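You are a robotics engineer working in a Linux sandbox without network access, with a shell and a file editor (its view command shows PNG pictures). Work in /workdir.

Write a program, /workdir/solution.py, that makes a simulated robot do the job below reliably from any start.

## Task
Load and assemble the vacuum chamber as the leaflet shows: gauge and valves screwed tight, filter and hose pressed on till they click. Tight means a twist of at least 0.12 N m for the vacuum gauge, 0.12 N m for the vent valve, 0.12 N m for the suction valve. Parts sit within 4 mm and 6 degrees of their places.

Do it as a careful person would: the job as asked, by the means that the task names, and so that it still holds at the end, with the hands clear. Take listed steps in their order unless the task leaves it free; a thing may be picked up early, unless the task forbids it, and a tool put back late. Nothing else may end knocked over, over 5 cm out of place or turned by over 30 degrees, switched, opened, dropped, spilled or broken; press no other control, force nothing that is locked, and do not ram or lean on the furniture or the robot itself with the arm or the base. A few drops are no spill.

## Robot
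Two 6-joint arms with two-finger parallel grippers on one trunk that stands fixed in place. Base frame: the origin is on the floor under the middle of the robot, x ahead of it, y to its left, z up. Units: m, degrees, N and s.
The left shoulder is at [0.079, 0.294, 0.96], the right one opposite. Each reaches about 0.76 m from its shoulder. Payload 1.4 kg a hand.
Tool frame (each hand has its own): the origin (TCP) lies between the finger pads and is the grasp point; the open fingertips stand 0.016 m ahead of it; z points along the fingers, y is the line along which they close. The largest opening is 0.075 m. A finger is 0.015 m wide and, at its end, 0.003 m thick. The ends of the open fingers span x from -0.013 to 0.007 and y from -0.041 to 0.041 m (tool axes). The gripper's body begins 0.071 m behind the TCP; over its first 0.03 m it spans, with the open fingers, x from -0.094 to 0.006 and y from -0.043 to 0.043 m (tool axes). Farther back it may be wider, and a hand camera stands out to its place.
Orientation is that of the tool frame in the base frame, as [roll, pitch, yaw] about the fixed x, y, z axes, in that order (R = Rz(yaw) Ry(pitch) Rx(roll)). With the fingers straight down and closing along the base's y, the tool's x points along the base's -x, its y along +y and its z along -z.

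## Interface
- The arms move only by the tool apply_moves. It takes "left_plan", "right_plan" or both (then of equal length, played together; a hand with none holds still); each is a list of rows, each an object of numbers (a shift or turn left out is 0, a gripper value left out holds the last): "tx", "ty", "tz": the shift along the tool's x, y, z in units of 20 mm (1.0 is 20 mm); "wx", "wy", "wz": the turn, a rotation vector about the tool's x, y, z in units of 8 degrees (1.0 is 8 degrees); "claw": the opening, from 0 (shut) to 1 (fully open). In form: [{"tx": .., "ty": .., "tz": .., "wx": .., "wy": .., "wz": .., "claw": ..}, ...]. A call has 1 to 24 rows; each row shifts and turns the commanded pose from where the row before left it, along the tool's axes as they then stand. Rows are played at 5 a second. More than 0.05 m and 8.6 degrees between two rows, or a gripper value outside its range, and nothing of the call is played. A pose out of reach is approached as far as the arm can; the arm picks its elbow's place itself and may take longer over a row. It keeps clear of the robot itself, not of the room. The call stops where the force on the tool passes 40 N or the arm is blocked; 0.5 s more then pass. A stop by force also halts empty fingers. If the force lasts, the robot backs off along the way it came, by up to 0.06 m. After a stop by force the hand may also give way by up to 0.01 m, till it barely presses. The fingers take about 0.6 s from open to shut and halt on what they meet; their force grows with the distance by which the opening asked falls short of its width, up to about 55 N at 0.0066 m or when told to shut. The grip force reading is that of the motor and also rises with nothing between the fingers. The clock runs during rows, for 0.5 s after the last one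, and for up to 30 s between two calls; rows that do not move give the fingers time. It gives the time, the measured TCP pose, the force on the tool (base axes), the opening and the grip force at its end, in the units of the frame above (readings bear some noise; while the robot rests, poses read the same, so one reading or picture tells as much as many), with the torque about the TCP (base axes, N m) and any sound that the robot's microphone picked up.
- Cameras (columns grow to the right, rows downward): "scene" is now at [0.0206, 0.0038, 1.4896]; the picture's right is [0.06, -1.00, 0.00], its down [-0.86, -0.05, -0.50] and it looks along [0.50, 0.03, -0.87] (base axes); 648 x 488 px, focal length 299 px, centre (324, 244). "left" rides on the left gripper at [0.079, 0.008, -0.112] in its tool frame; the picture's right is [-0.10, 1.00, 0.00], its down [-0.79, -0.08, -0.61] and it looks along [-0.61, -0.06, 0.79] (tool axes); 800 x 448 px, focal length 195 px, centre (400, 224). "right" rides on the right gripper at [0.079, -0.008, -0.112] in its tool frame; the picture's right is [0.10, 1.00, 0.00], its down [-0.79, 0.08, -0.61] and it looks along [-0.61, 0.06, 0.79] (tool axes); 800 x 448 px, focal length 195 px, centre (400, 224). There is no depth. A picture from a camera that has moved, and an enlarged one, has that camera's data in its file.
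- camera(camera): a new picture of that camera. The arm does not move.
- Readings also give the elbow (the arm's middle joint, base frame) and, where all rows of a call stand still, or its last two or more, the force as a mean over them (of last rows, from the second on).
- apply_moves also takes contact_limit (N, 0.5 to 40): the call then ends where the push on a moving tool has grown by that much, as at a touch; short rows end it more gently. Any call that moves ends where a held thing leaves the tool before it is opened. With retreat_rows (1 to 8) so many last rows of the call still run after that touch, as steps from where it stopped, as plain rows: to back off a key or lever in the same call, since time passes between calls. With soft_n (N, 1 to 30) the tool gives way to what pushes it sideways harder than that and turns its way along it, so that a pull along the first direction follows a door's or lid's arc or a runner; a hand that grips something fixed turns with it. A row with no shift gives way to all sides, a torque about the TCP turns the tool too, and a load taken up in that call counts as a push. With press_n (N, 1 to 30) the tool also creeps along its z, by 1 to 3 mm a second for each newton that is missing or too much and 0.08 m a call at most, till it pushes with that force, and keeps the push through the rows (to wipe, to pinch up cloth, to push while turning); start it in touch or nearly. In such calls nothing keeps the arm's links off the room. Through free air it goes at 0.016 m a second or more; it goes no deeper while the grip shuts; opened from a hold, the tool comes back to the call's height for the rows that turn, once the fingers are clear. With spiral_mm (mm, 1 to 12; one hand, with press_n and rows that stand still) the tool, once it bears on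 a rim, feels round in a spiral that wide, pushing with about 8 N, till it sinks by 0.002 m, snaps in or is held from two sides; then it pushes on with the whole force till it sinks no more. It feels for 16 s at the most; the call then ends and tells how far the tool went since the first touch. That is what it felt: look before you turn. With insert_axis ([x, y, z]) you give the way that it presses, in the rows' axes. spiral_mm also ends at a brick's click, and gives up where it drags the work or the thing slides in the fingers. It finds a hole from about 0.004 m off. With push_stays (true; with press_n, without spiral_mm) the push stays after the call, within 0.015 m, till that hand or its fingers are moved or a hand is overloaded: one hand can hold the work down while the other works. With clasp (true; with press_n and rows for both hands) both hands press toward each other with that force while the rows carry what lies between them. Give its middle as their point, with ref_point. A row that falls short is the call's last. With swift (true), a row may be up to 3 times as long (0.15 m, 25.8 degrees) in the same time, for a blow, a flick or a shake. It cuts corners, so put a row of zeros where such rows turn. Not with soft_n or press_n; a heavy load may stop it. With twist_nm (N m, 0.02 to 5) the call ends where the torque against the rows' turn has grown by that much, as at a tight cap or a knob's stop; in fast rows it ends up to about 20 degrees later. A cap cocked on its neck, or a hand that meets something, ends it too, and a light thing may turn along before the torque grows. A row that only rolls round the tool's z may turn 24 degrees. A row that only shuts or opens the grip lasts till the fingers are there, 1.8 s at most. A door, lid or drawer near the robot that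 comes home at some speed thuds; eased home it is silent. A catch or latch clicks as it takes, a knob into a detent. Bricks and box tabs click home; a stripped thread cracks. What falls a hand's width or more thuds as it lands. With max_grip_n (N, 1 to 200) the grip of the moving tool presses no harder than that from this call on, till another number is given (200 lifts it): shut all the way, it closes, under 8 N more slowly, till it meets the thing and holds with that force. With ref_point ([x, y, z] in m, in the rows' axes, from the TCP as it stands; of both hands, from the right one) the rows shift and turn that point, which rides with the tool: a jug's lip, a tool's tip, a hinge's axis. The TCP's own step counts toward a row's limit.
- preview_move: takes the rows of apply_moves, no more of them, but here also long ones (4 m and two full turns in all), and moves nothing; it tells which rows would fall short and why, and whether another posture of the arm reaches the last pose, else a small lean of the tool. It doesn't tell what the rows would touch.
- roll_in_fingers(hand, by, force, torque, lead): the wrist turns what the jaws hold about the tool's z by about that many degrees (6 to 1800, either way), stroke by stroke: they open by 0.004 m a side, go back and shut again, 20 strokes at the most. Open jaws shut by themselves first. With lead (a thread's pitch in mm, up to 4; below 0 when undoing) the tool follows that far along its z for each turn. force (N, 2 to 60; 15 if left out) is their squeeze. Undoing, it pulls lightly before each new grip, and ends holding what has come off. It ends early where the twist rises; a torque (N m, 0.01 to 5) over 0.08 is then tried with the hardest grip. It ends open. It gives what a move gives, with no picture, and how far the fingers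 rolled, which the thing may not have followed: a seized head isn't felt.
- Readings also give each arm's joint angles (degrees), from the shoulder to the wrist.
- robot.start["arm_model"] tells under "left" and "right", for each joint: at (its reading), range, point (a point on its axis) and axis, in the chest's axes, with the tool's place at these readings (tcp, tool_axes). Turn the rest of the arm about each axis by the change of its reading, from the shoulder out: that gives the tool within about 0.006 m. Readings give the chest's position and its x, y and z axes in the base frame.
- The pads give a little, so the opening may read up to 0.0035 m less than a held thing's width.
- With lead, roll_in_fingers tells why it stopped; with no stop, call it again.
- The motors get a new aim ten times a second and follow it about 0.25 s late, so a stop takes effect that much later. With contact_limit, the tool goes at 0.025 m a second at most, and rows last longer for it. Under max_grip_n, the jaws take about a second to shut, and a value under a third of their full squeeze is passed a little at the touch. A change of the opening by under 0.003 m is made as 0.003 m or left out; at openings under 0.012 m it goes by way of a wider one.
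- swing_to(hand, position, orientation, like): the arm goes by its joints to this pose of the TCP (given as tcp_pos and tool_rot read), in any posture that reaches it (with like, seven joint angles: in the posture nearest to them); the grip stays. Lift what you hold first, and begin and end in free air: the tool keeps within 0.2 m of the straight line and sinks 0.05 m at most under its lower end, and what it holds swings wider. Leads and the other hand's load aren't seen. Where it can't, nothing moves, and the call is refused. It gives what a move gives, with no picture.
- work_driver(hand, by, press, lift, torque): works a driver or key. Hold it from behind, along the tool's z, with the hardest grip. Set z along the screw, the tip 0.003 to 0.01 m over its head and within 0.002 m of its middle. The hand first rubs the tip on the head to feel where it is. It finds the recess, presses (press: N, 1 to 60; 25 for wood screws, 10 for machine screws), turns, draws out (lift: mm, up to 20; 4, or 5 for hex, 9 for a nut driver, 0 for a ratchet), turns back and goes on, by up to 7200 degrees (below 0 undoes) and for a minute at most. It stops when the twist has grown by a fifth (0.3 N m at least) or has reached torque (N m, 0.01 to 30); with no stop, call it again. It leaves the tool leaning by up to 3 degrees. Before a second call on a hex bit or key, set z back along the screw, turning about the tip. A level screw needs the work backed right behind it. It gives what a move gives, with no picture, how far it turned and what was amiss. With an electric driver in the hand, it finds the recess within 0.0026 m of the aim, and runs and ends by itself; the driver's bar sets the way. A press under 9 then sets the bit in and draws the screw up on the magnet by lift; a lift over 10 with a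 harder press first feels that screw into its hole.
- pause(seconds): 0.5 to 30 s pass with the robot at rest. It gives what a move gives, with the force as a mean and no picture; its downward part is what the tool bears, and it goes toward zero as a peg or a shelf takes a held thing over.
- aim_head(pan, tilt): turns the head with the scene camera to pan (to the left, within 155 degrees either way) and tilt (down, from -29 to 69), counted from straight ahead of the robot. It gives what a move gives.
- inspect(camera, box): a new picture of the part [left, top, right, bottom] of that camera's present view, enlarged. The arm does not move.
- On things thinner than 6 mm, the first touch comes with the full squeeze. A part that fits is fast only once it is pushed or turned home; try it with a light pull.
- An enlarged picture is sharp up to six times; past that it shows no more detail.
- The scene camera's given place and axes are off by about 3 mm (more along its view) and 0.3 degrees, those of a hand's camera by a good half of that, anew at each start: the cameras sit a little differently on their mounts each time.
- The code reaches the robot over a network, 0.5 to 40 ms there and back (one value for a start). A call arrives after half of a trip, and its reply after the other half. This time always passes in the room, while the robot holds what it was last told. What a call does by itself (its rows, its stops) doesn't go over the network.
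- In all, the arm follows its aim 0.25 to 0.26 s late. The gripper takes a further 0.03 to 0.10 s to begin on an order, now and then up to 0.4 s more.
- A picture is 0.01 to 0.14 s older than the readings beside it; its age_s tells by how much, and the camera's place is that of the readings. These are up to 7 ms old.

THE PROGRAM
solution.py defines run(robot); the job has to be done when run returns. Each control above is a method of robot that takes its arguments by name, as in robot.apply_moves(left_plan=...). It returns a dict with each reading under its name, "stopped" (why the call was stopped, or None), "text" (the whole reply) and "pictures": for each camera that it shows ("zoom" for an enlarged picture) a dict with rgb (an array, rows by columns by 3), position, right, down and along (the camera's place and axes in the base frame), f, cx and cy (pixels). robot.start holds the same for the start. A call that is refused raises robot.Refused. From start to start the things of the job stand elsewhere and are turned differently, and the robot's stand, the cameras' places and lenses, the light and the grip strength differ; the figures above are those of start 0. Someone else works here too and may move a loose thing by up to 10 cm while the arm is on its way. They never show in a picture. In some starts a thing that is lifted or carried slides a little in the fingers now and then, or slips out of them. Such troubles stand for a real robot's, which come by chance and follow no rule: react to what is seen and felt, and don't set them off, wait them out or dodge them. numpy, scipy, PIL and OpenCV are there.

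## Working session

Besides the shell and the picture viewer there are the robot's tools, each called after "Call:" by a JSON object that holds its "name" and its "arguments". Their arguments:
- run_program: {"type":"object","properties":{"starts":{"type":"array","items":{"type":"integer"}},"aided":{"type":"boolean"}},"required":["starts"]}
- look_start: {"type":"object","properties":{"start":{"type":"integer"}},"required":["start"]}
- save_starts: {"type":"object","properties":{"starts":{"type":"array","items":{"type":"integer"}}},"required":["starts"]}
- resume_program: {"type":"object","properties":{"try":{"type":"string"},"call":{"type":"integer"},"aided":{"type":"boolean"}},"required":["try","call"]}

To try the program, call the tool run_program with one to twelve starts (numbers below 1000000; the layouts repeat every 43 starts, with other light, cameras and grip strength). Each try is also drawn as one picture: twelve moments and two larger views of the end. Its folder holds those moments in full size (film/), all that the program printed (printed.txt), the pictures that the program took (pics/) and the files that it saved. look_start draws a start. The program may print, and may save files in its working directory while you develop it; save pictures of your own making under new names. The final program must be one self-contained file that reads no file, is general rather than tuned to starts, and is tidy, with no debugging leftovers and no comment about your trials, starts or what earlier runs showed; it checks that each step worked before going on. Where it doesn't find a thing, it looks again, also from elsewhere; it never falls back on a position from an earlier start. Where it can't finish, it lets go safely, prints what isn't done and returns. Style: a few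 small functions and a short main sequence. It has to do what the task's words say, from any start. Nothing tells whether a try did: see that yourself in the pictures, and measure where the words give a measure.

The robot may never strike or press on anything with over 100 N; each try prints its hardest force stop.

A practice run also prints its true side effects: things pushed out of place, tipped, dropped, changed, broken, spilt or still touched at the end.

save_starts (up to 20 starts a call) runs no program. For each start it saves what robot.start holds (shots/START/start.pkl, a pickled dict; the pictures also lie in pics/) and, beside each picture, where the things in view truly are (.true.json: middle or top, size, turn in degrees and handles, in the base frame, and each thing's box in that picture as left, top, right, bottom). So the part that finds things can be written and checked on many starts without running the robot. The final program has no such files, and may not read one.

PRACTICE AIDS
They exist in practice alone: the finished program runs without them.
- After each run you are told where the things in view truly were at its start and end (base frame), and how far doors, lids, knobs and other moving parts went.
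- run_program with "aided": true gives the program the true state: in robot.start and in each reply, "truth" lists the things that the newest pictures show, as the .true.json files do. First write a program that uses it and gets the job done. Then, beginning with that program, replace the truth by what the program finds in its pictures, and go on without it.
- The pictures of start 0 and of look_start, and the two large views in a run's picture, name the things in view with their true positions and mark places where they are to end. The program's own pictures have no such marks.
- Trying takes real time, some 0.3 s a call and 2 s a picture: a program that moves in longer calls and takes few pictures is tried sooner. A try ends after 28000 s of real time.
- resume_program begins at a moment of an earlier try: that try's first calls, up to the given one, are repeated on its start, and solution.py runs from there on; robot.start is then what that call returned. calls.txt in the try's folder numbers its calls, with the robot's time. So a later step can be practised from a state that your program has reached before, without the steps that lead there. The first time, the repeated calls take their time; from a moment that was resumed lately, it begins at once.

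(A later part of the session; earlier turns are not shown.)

```bash
cd /workdir && wc -l src/*.py && cat src/i_job.py
```

```text
   190 src/a_base.py
   191 src/c_shapes.py
   178 src/d_fit.py
    56 src/dev.py
    84 src/e_parts.py
   161 src/f_arm.py
   278 src/g_plan.py
   338 src/h_find.py
   273 src/i_job.py
   226 src/j_steps.py
    77 src/k_main.py
  2052 total
# ---------------------------------------------------------------- taking and placing

def inspect_part(bench, arm, part):
    """Measures a loose part with the hand's camera."""
    picture = arm.look(part.middle + (part.hull - part.middle) * (1 + 0.02 / part.radius))
    blockers, before, middle = bench.blockers(part), part.T, part.middle
    score, T = settle(picture, part, blockers, 8, 10 if part.level else 180), part.T
    for tilts in (part.rests, PROPPED * (not part.level)):
        if tilts and score < (0.45 if part.level else 0.65 if tilts is part.rests else 0.5):
            anew = try_at(picture, part, middle, 0.03, before[2, 3] if part.level else middle[2] - 0.014, blockers, tilts)
            score, T = (anew, part.T) if anew > score else (score, T)
    part.T, part.score = T if score > 0.33 else before, score
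    if score <= 0.33:
        raise Trouble(f'the {part.name} is not where it was')


def take_up(arm, part, held):
    """Notes that the hand holds a part. The pads set a small one in their middle, and across or along their line of closing."""
    if not part.level:
        axis, middle = held[:3, 2], carry(held, part.pivot[2] * UP)
        R = align(axis, axis * ([1, 0, 1] if abs(axis[1]) < 0.7 else [0, 1, 0]))
        held = frame(R, middle * [1, 0, 1] - R @ middle) @ held
    arm.load, arm.held, part.origin, part.sharp = part, held, part.T, np.inf


def seek_load(picture, part, blockers):
    """Shifts a part in the hand, and rolls a small one, to where it lies best on the picture's edges."""
    start, found = part.T, []
    for spin in range(-40, 41, 8) if len(part.spins) > 1 and not part.level else [0]:
        part.T = spun(start, spin)
        shift, missed = best_shift(picture, [part], blockers, 0, 0.005)
        found.append((missed + abs(spin) / 2000, shifted(part.T, shift)))
    part.T = min(found, key=lambda pair: pair[0])[1]


def fit_load(picture, arm, tilt, moved, blockers):
    """Fits the part in the hand to the picture: with a tilt, tipped by about that much; gives the evidence, and its pose."""
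    part = arm.load
    part.T = arm.tool @ frame(turn([0, 1, 0], tilt or 0)) @ arm.held
    if moved:
        seek_load(picture, part, blockers)
    across = unit(np.cross(arm.tool[:3, 1] + 0.01 * arm.tool[:3, 0], part.axis))
    tipping = 5 if part.level else (0.1, 0.1 if tilt is None else 4)
    doubt = spread(tipping, 6 * (len(part.spins) > 1), 3, 3, np.c_[across, np.cross(part.axis, across), part.axis])
    fit(picture, part, doubt, blockers, (8, 4, 2, 1, 0.5) if part.level else (1.5, 1, 0.5))
    return Outline(picture.reduced(part.middle, EV[0]), part, blockers).evidence(), part.T


import os
GAIN, GAIN2, GAIN3, ENOUGH = map(float, os.environ.get('PAR', '0.002 0.015 0.001 0.8').split())
GUESSES = [(None, False), (None, True), (0, False), *((side * tilt, True) for tilt in range(6, 31, 6) for side in (1, -1))]


def inspect_load(bench, arm):
    """Measures how the part lies in the fingers: as before or, if that fits clearly better, slid or even tipped."""
    part, found = arm.load, []
    part.T = arm.tool @ arm.held
    picture, blockers = arm.look(part.middle + (part.hull - part.middle) * (1 + 0.006 / part.radius)), bench.blockers(part)
    for tilt, moved in GUESSES:
        evidence, T = fit_load(picture, arm, tilt, moved, blockers)
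        found.append((evidence - GAIN * moved - (0 if tilt is None else GAIN2 + GAIN3 * abs(tilt)), evidence, T))
        _, evidence, part.T = max(found, key=lambda guess: guess[0])
        if len(found) > 2 and evidence > ENOUGH * part.sharp:
            break
    if agreement(picture, part, blockers) < 0.3:
        part.T = arm.tool @ arm.held
        raise Trouble(f'the {part.name} has slid in the fingers')
    arm.held, part.sharp = inv(arm.tool) @ part.T, evidence


def inspect_chamber(bench, arm, base, doubt=0.004):
    """Measures the chamber, and most closely this part of it."""
    chamber, keyed = bench.chamber(), len(base.spins) > 1
    picture, blockers = arm.look(np.vstack([part.hull for part in chamber])), bench.blockers()
    shift, missed = best_shift(picture, chamber, blockers, (TABLE - bench.parts['pot'].p[2]) * (doubt > 0.003) / 2 * UP, doubt)
    if missed > 0.7:
        raise Trouble(f'the {base.name} is not where it was')
    for part in chamber:
        part.T = shifted(part.T, shift)
    fit(picture, base, spread(0, 700 * doubt * keyed, 0.7, 0.4), blockers, (3, 1.5, 0.8) if keyed else (1, 0.7))


PORT = list(map(float, os.environ.get('PORT', '1.5 1.5 0.35').split()))


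def inspect_port(bench, arm, lid):
    """Measures the lid once more, right where the fitting in the hand is to go."""
    stud = stud_of(arm.load, 0)[:3, 3]
    port = Body(lid.T, [solid for solid in lid.solids if length(flat(solid.corners.mean(0) - stud)) < 0.02])
    picture, blockers = arm.look(np.vstack([port.hull, arm.load.hull])), bench.blockers(*bench.chamber())
    fit(picture, port, spread(0, 0, PORT[0], PORT[1]), blockers, (4, 2, 1, 0.5))
    shift = (port.p - lid.p) * (agreement(picture, port, blockers) > PORT[2])
    for part in bench.chamber():
        part.T = shifted(part.T, shift)


def hover_over(grasp):
    """The tool's pose over a grasp, with the fingertips clear of the part."""
    T = grasp.part.T @ grasp.pose
    return shifted(T, UP * np.clip(grasp.part.hull[:, 2].max() + 0.026 - T[2, 3], 0.025, 0.05))


def approach(bench, part, choose):
    """Brings a hand over the part, till the grasp that is chosen after a close look is the one that it hovers over."""
    for looks in range(5):
        if (move := choose(grasps(bench, part))) is None:
            raise OutOfReach(f'no hand can take the {part.name} toward its place')
        grasp, goal = move
        if looks and hovers(grasp.arm, part.T @ grasp.pose):
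            return grasp, goal
        park(bench, *(arm for arm in bench.arms if arm is not grasp.arm))
        travel(bench, grasp.arm, grasp.arm.raised(hover_over(grasp), 0.015), grasp.opening)
        inspect_part(bench, grasp.arm, part)
    raise Trouble(f'no grasp on the {part.name} holds up to a close look')


def pick(bench, grasp, lift=HOVER):
    arm, part = grasp.arm, grasp.part
    for _ in range(3):
        arm.creep(hover_over(grasp), 0.0015)
        before = part.T
        inspect_part(bench, arm, part)
        if len(part.spins) > 1 and not part.level:
            grasp.pose = spun(np.eye(4), bearing((inv(part.T) @ before)[:3, 0])) @ grasp.pose
        if gap(part.T, before)[0] < 0.003:
            break
    stopped = arm.line(part.T @ grasp.pose, 0.005, opening=grasp.opening, contact_limit=12)
    if not stopped or gap(arm.tool, part.T @ grasp.pose)[0] < 0.004:
        arm.grip(0, part.squeeze)
    if abs(arm.width - grasp.width + 0.002) > 0.005:
        bench.misses.append(part.T @ grasp.pose)
        raise Trouble(f'the fingers missed the {part.name}')
    take_up(arm, part, inv(arm.tool) @ part.T)
    if arm.rise(lift) or arm.width < 0.005:
        raise Trouble(f'the {part.name} did not come up')
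    inspect_load(bench, arm)


def let_go(arm, lift=HOVER):
    """Opens the fingers a little and takes them up and away."""
    if arm.load:
        arm.load.T, arm.load = arm.tool @ arm.held, None
    arm.lag = np.zeros(6)
    arm.relax()
    arm.grip(arm.width + 0.012)
    arm.rise(lift)


def take_hold(bench, part):
    """Grips a part where it stands, as straight from above as can be; gives the arm."""
    def choose(options):
        return min(((grasp, None) for grasp in options), key=lambda move: move[0].cost + 5 * move[0].pose[2, 2], default=None)

    grasp, _ = approach(bench, part, choose)
    pick(bench, grasp, 0)
    return grasp.arm


def lay_down(bench, arm, goal):
    travel(bench, arm, arm.raised(goal @ inv(arm.held), 0.035))
    inspect_load(bench, arm)
    arm.creep(shifted(goal, 0.012 * UP) @ inv(arm.held), 0.002)
    arm.line(shifted(goal, -0.003 * UP) @ inv(arm.held), 0.003)
    part = arm.load
    let_go(arm)
    part.T = goal


def move_roughly(bench, grasp, goal, lift=HOVER):
    """Grips something without a close look, and takes it to the goal."""
    arm, part, down = grasp.arm, grasp.part, -0.002 * UP
    park(bench, *(other for other in bench.arms if other is not arm))
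    travel(bench, arm, hover_over(grasp), grasp.opening)
    arm.creep(hover_over(grasp), 0.002)
    arm.line(shifted(part.T @ grasp.pose, down), 0.005, contact_limit=10)
    arm.grip(0, 20)
    if arm.width < 0.003:
        bench.misses.append(part.T @ grasp.pose)
        raise Trouble(f'the fingers missed the {part.name}')
    take_up(arm, part, inv(arm.tool) @ part.T)
    arm.rise(lift)
    travel(bench, arm, arm.raised(goal @ inv(arm.held), lift))
    arm.line(shifted(goal @ inv(arm.held), -down), 0.005, contact_limit=10)
    let_go(arm)


def shift_aside(bench, part):
    """Takes a small part that cannot be gripped well, if need be by its hose, to where it can."""
    here, hose = part.T, bench.hose.spaced(part.middle, 0.045, 0.25) if part.spare else []
    ends = [part.middle + share * part.pivot[2] * part.axis for share in (0, 0.7, -0.7)]
    options = next(filter(None, (snatches(bench, part, point) for point in [*ends, *hose])), [])
    goals = [(shifted(yawed(here, yaw), flat(spot - part.middle)), cost + abs(yaw) / 60)
             for spot, cost in free_spots(bench, part, part.middle) if length(spot - part.middle) > 0.06 for yaw in range(-90, 91, 30)]
    for _ in range(8):
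        if (move := best_move(bench, options, goals)) is None:
            break
        part.T = move[1]
        onward, part.T = grasps(bench, part), here
        if len(onward) > 10:
            return move_roughly(bench, *move)
        goals = [(goal, cost) for goal, cost in goals if length(goal[:3, 3] - move[1][:3, 3]) > 0.04]
    raise Trouble(f'no hand can get at the {part.name}')


def fetch(bench, part, goals):
    """Picks a part up, by way of other places if that is needed; gives the arm, and the goal that it can bring the part to."""
    def choose(options):
        return best_move(bench, options, goals) or by_stopover(bench, part, options, goals)

    for _ in range(4):
        grasp, _ = approach(bench, part, choose)
        pick(bench, grasp)
        arm = grasp.arm
        if (move := choose([Grasp(arm, part, inv(arm.held), arm.width, arm.width, 0)])) is None:
            raise Trouble(f'the {part.name} cannot be set down as it is held')
        if any(move[1] is goal for goal, _ in goals):
            return arm, move[1]
        lay_down(bench, arm, move[1])
    raise Trouble(f'the {part.name} comes no nearer to its place')


def line_up(bench, arm, base, offset):
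    """Brings the part in the hand exactly over its place, at this offset from the base. A wide part first stays aside to clear the view."""
    part, top = arm.load, arm.raised(base.T @ offset @ inv(arm.held), arm.load.hover[0])
    asides = [shifted(top, 0.05 * heading(bearing(-top[:3, 0]) + way)) for way in (0, 50, -50, 100, -100) if part.radius > 0.07]
    travel(bench, arm, next((T for T in asides if joint_room(arm.posture(T)) > 3 and crowding(arm, T, arm.width, bench.obstacles(part)) == 0), top))
    for k in range(5):
        inspect_load(bench, arm)
        inspect_chamber(bench, arm, base, 0.0015 if k else 0.004)
        place = base.T @ offset
        if k and length(flat(part.p - place[:3, 3])) < 0.0007 + 0.0002 * k and angle(part.axis, UP) < 1.5:
            return
        arm.creep(shifted(place, part.hover[1] * UP) @ inv(arm.held), 0.0008, arm.held[:3, 3])


def bring(bench, part, base, offsets):
    """Fetches a part and holds it over one of these places on the base, each with a cost; gives the arm and the place."""
    arm, goal = fetch(bench, part, [(base.T @ offset, cost) for offset, cost in offsets])
    offset = inv(base.T) @ goal
    line_up(bench, arm, base, offset)
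    return arm, offset


def any_turn(offset):
    return [(spun(offset, spin), 0) for spin in range(0, 360, 10)]


def sits(bench, arm, part, base, offset, limits=(0.0035, 0.003, 3)):
    """Whether the hand's camera sees a part, which has been let go, in its place: no more aside, too high or tilted than the limits."""
    inspect_chamber(bench, arm, base)
    part.T = base.T @ offset
    picture, blockers = arm.look(part.hull), bench.blockers(part)
    for reaches in ((5, 2.5), (1.5, 0.8)):
        fit(picture, part, spread(3, 10 * (len(part.spins) > 1), 3, 3), blockers, reaches)
    if agreement(picture, part, blockers) < 0.25:
        raise Trouble(f'the {part.name} is not seen in its place')
    miss = inv(base.T @ offset) @ part.T
    if np.greater([length(miss[:2, 3]), miss[2, 3], angle(miss[:3, 2], UP)], limits).any():
        return False
    part.T = base.T @ offset @ frame(turn(UP, bearing(miss[:3, 0])), flat(carry(miss, 1.5 * part.pivot[2] * UP)))
    return True


def seat(bench, part, base, offsets):
    """Sets a part into one of these places on the base."""
    for _ in range(3):
        arm, offset = bring(bench, part, base, offsets)
        arm.line(shifted(base.T @ offset, -0.002 * UP) @ inv(arm.held), 0.004)
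        let_go(arm, max(part.hover[0] - 0.02, HOVER))
        if sits(bench, arm, part, base, offset):
            part.base = base
            return
    raise Trouble(f'the {part.name} does not sit right')
```

```bash
cd /workdir && cat src/j_steps.py src/k_main.py
```

```text
# ---------------------------------------------------------------- the steps of the leaflet

FULL_THREAD = 3 * 360
STEADY = 6


def under_hose(bench, middle, radius):
    return int((np.linalg.norm(bench.hose.points[:, :2] - middle[:2], axis=1) < radius).sum())


def draw_out(bench, part):
    """Draws a flat part out from under the hose."""
    obstacles, goals = bench.obstacles(part, bench.table, bench.hose), []
    for way, distance in product(range(0, 360, 15), np.arange(0.06, 0.25, 0.03)):
        stations = [shifted(part.T, heading(way) * step) for step in np.linspace(0.02, distance, 6)]
        on_bench = bench.area.find_simplex(stations[-1][:2, 3]) >= 0
        if on_bench and min(clearance(carry(T, part.skin), 0, obstacles) for T in stations) > 0.004:
            crossed = sum(under_hose(bench, T[:3, 3], 0.09) for T in stations) * distance
            goals.append((stations[-1], crossed / 100 + under_hose(bench, stations[-1][:3, 3], 0.115) / 20 + 4 * distance))

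    grasp, goal = approach(bench, part, lambda options: best_move(bench, options, goals))
    pick(bench, grasp, 0.006)
    arm = grasp.arm
    arm.line(shifted(goal, 0.006 * UP) @ inv(arm.held), 0.008)
    arm.line(shifted(goal, -0.002 * UP) @ inv(arm.held), 0.003)
    let_go(arm)


def lift_hose_off(bench, part):
    """Takes the hose by a piece beside a part, and lays it down farther off."""
    away = heading(70 * np.sign(part.p[1] - bench.parts['pot'].p[1]))
    inmost = bench.hose.points[bench.hose.tree.query(part.p)[1]]
    piece = Part('hose', [Round('blue', (-4, 4), 4)], [], rests=(90,))
    for point in bench.hose.spaced(inmost, 0, 0.12):
        piece.T = frame(p=flat(point) + (TABLE + 0.004) * UP)
        goals = [(shifted(piece.T, away * (far - (point - part.p) @ away)), abs(far - 0.14) * 20) for far in (0.12, 0.14, 0.16)]
        if move := best_move(bench, snatches(bench, piece, piece.p), goals):
            return move_roughly(bench, *move, 0.05 if length(flat(inmost - part.p)) > 0.06 else 0.11)
    raise Trouble(f'no hand can take the hose off the {part.name}')


def uncover(bench, part, means):
    for _ in range(3):
        if under_hose(bench, part.p, part.corners[:, 0].max() - 0.004) < 10:
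            return
        means(bench, part)
        survey(bench)
        look_for(bench, part)


def load_carrier(bench, carrier):
    uncover(bench, carrier, lift_hose_off)
    seat(bench, carrier, bench.parts['pot'], [(spun(at(0, 0, 6), spin), 0) for spin in (0, 180)])


def load_cup(bench, cup):
    carrier = bench.parts['carrier']
    free = [ring for ring in (at(42.1, 0, 3.8), at(-42.1, 0, 3.8))
            if not any(part.base is carrier and gap(part.T, carrier.T @ ring)[0] < 0.03 for part in bench.known())]
    seat(bench, cup, carrier, [offset for ring in free for offset in any_turn(ring)])


def fit_gasket(bench, gasket):
    uncover(bench, gasket, draw_out)
    seat(bench, gasket, bench.parts['pot'], any_turn(at(0, 0, 74.5)))


def close_lid(bench, lid):
    gasket, pot = bench.parts['gasket'], bench.parts['pot']
    seat(bench, lid, gasket, [(spun(at(0, 0, 8.5), bearing(pot.T[:3, 0]) - bearing(gasket.T[:3, 0])), 0)])


def stud_of(part, height):
    return at(*PORTS[STUDS[part.name]][:2], height)


def swing(arm, T, first, last, press=0.0, **options):
    """Turns the tool about the vertical, from so many degrees clockwise of the pose T to so many."""
    angles = np.linspace(first, last, int(abs(last - first) / 7.8) + 2)
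    return arm.play(arm.aims_along([yawed(T, -a) for a in angles], press), **options)


def stand_on(bench, part, lid, offsets):
    """Stands a fitting on its stud or nipple, with a bit of a turn to help it down; gives the arm, which still holds it."""
    arm, offset = bring(bench, part, lid, offsets)
    for _ in range(4):
        place = lid.T @ offset
        arm.line(shifted(place, -0.002 * UP) @ inv(arm.held), 0.002)
        turns = (spun(place, -spin) @ inv(arm.held) for spin in range(0, 11 if part.spare else 41, 5))
        poses = list(takewhile(lambda T: joint_room(arm.posture(T)) > 2 and crowding(arm, T, arm.width, bench.obstacles(part)) < 1, turns))
        poses = [arm.tool, *(poses or [arm.tool])]
        arm.play(arm.aims_along(poses, 3))
        arm.relax()
        if part.clicked:
            return arm
        inspect_load(bench, arm)
        inspect_chamber(bench, arm, lid)
        miss = carry(inv(lid.T @ offset), part.p)
        if length(miss[:2]) < 0.007 and miss[2] < (0.0035 if length(miss[:2]) < 0.0025 else 0.001):
            return arm
        arm.play(arm.aims_along(poses[::-1]))
        arm.rise(0.02)
        line_up(bench, arm, lid, offset)
    raise Trouble(f'the {part.name} does not find its place on the lid')


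def wind(arm, start, sweep, loose):
    """One stroke: in one go as far as the fitting is surely loose, then by steps. Gives the turn, and whether the fitting came to a stand."""
    def gone():
        return (bearing(start[:3, 1]) - bearing(arm.tool[:3, 1]) + 30) % 360 - 30

    arm.line(start, press=STEADY)
    if loose > 10 and swing(arm, start, 0, min(loose, sweep), STEADY, twist_nm=0.45):
        arm.line(yawed(start, -gone()), press=STEADY)
    while (before := gone()) < sweep - 4:
        swing(arm, start, before, before + 5, STEADY)
        if gone() - before < 2.3:
            return gone(), True
    return gone(), False


def stands(bench, arm, part, height, slack):
    """Whether a fitting is seen on its stud, no more than slack (m) over this height."""
    lid = bench.parts['lid']
    part.T = lid.T @ stud_of(part, height)
    spin_to_fit(arm.look(part.hull), part, bench.blockers(part))
    with suppress(Trouble):
        return sits(bench, arm, part, lid, inv(lid.T) @ part.T, (0.006, slack, 7))


def tighten(bench, part, lid):
    """Screws a fitting down, stroke by stroke, till it holds against the wrist; gives the arm."""
    stud, opening = stud_of(part, 23), (part.holds[0][2] + 20) / 1000
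    planned = (lid.T @ stud)[:3, 3]
    arm, first, sweep = best_stroke(bench, part, planned)
    park(bench, *(other for other in bench.arms if other is not arm))
    travel(bench, arm, arm.raised(first, 0.05), opening)
    if not part.turned and not stands(bench, arm, part, 25.5, 0.007):
        part.base = None
        raise Trouble(f'the {part.name} does not stand on its stud')
    for k in range(6 * 360 // sweep):
        start = shifted(first, (lid.T @ stud)[:3, 3] - planned)
        if k:
            arm.nudge_to(start)
        else:
            arm.creep(arm.raised(start, 0.04), 0.0015)
            arm.line(start, 0.006)
        arm.grip(0, 45)
        if arm.width < 0.015:
            part.base = None
            raise Trouble(f'the {part.name} has left its stud')
        gone, halted = wind(arm, start, sweep, 0.86 * FULL_THREAD - part.turned)
        part.turned += gone
        arm.relax()
        arm.grip(opening)
        if halted and (part.turned > 0.8 * FULL_THREAD or gone < 5):
            return arm
        swing(arm, start, gone, 0)
        inspect_chamber(bench, arm, lid)
    raise Trouble(f'the {part.name} does not get tight')


def true_up(bench, lid):
    """Turns the lid back by its knob if it has crept round."""
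    def askew():
        return wrap(bearing(lid.T[:3, 0]) - bearing(bench.parts['pot'].T[:3, 0]))

    if abs(askew()) > 3.5 and grasps(bench, lid):
        arm = take_hold(bench, lid)
        for _ in range(4):
            if abs(askew()) > 1.2:
                arm.line(yawed(lid.T, -askew() - 2 * np.sign(askew())) @ inv(arm.held))
                arm.relax()
                inspect_load(bench, arm)
        let_go(arm, 0.06)
        lid.T = frame(turn(UP, bearing(lid.T[:3, 0])), carry(lid.base.T, 0.0085 * UP))
        inspect_chamber(bench, arm, lid)


def make_fast(bench, arm, part, height):
    """Notes how a fitting on its seat is turned; from then on it is a piece of the lid."""
    lid = bench.parts['lid']
    part.T = lid.T @ spun(stud_of(part, height), bearing((inv(lid.T) @ part.T)[:3, 0]))
    if len(part.spins) > 1:
        spin_to_fit(arm.look(part.hull), part, bench.blockers(part))
    lid.absorb(part)


def screw_on(bench, part):
    lid = bench.parts['lid']
    if part.base is None:
        let_go(stand_on(bench, part, lid, any_turn(stud_of(part, 25.5))))
        part.base, part.turned = lid, 0
    if part.T is not None:
        arm = tighten(bench, part, lid)
        arm.rise(0.05)
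        if not stands(bench, arm, part, 20.7, 0.004):
            raise Trouble(f'the {part.name} is not down on its seat')
        make_fast(bench, arm, part, 20.7)
    true_up(bench, lid)


def push_home(arm, lid):
    """Presses the fitting in the hand down, harder and harder, till it clicks."""
    part = arm.load
    home = frame(turn(UP, bearing(part.T[:3, 0])), (lid.T @ stud_of(part, 61.4))[:3, 3]) @ inv(arm.held)
    for press in range(3, 28, 4):
        if part.clicked or arm.line(home, 0.003, press) or length(flat(arm.tool[:3, 3] - home[:3, 3])) > 0.007 or gap(arm.tool, home)[1] > 6:
            break
    let_go(arm, 0.09)


def press_on(bench, part):
    lid = bench.parts['lid']
    offsets = any_turn(stud_of(part, 69.5))
    if part.spare:
        offsets = [(offset, abs(wrap(bearing(offset[:3, 0]) - 110)) / 60) for offset, _ in offsets]
    for k in range(3):
        if not part.clicked:
            arm = take_hold(bench, part) if k else stand_on(bench, part, lid, offsets)
            push_home(arm, lid)
            if part.clicked:
                make_fast(bench, arm, part, 61.4)
    if not part.clicked:
        raise Trouble(f'the {part.name} does not click home')
    true_up(bench, lid)
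# ---------------------------------------------------------------- the job

STAGES = [(load_carrier, ['carrier']), (load_cup, ['first cup', 'second cup']), (fit_gasket, ['gasket']), (close_lid, ['lid']),
          (screw_on, ['gauge', 'suction valve', 'vent valve']), (press_on, ['filter', 'coupler'])]


def put_back(bench, arm):
    """Sets the part in the hand down where it came from or, with no way there, on what is under it."""
    with suppress(Trouble):
        arm.rise(0.03)
        travel(bench, arm, arm.raised(arm.load.origin @ inv(arm.held), 0.035))
    if arm.load:
        drop = carry(arm.tool @ arm.held, arm.load.corners)[:, 2].min() - TABLE + 0.003
        depths = takewhile(lambda depth: joint_room(arm.posture(shifted(arm.tool, -depth * UP))) > 0, np.arange(0, drop + 0.004, 0.004))
        arm.line(shifted(arm.tool, -max(depths, default=0) * UP), 0.004, contact_limit=8)


def clear_hands(bench):
    """Puts down what a hand still holds, and takes the hands away."""
    for arm in bench.arms:
        with suppress(Trouble):
            if arm.load and arm.width > 0.004 and not arm.load.clicked:
                put_back(bench, arm)
        with suppress(Trouble):
            if arm.load or arm.tool[2, 3] < TABLE + 0.2:
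                let_go(arm, 0.06)
    for arm in bench.arms:
        with suppress(Trouble):
            park(bench, arm)


def attempt(bench, step, part):
    pot, lid = bench.parts['pot'], bench.parts['lid']
    look_for(bench, pot)
    if part.name in STUDS and not lid.base:
        attempt(bench, close_lid, lid)
    look_for(bench, part)
    try:
        step(bench, part)
    except OutOfReach:
        if not part.level and not part.base:
            shift_aside(bench, part)
        raise


def do_stage(bench, step, names, undone):
    """Does a step for each of its parts; after a mishap it looks at everything anew, and the part goes to the end of the line."""
    line = list(names)
    for _ in range(5 + 4 * len(names)):
        name = line.pop(0)
        try:
            attempt(bench, step, bench.parts[name])
            undone.remove(name)
        except (Trouble, bench.robot.Refused) as trouble:
            print(trouble)
            line.append(name)
            clear_hands(bench)
            survey(bench)
        if not line:
            return
    raise Trouble('too many mishaps')


def run(robot):
    bench, undone = Bench(robot), [name for _, names in STAGES for name in names]
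    try:
        robot.aim_head(pan=0, tilt=60)
        survey(bench)
        for arm in bench.arms:
            calibrate(bench, arm)
        for step, names in STAGES:
            if step in (screw_on, fit_gasket):
                survey(bench)
            do_stage(bench, step, names, undone)
    except (Trouble, robot.Refused) as trouble:
        print(f'{trouble}; not done: {", ".join(undone)}')
    clear_hands(bench)
```

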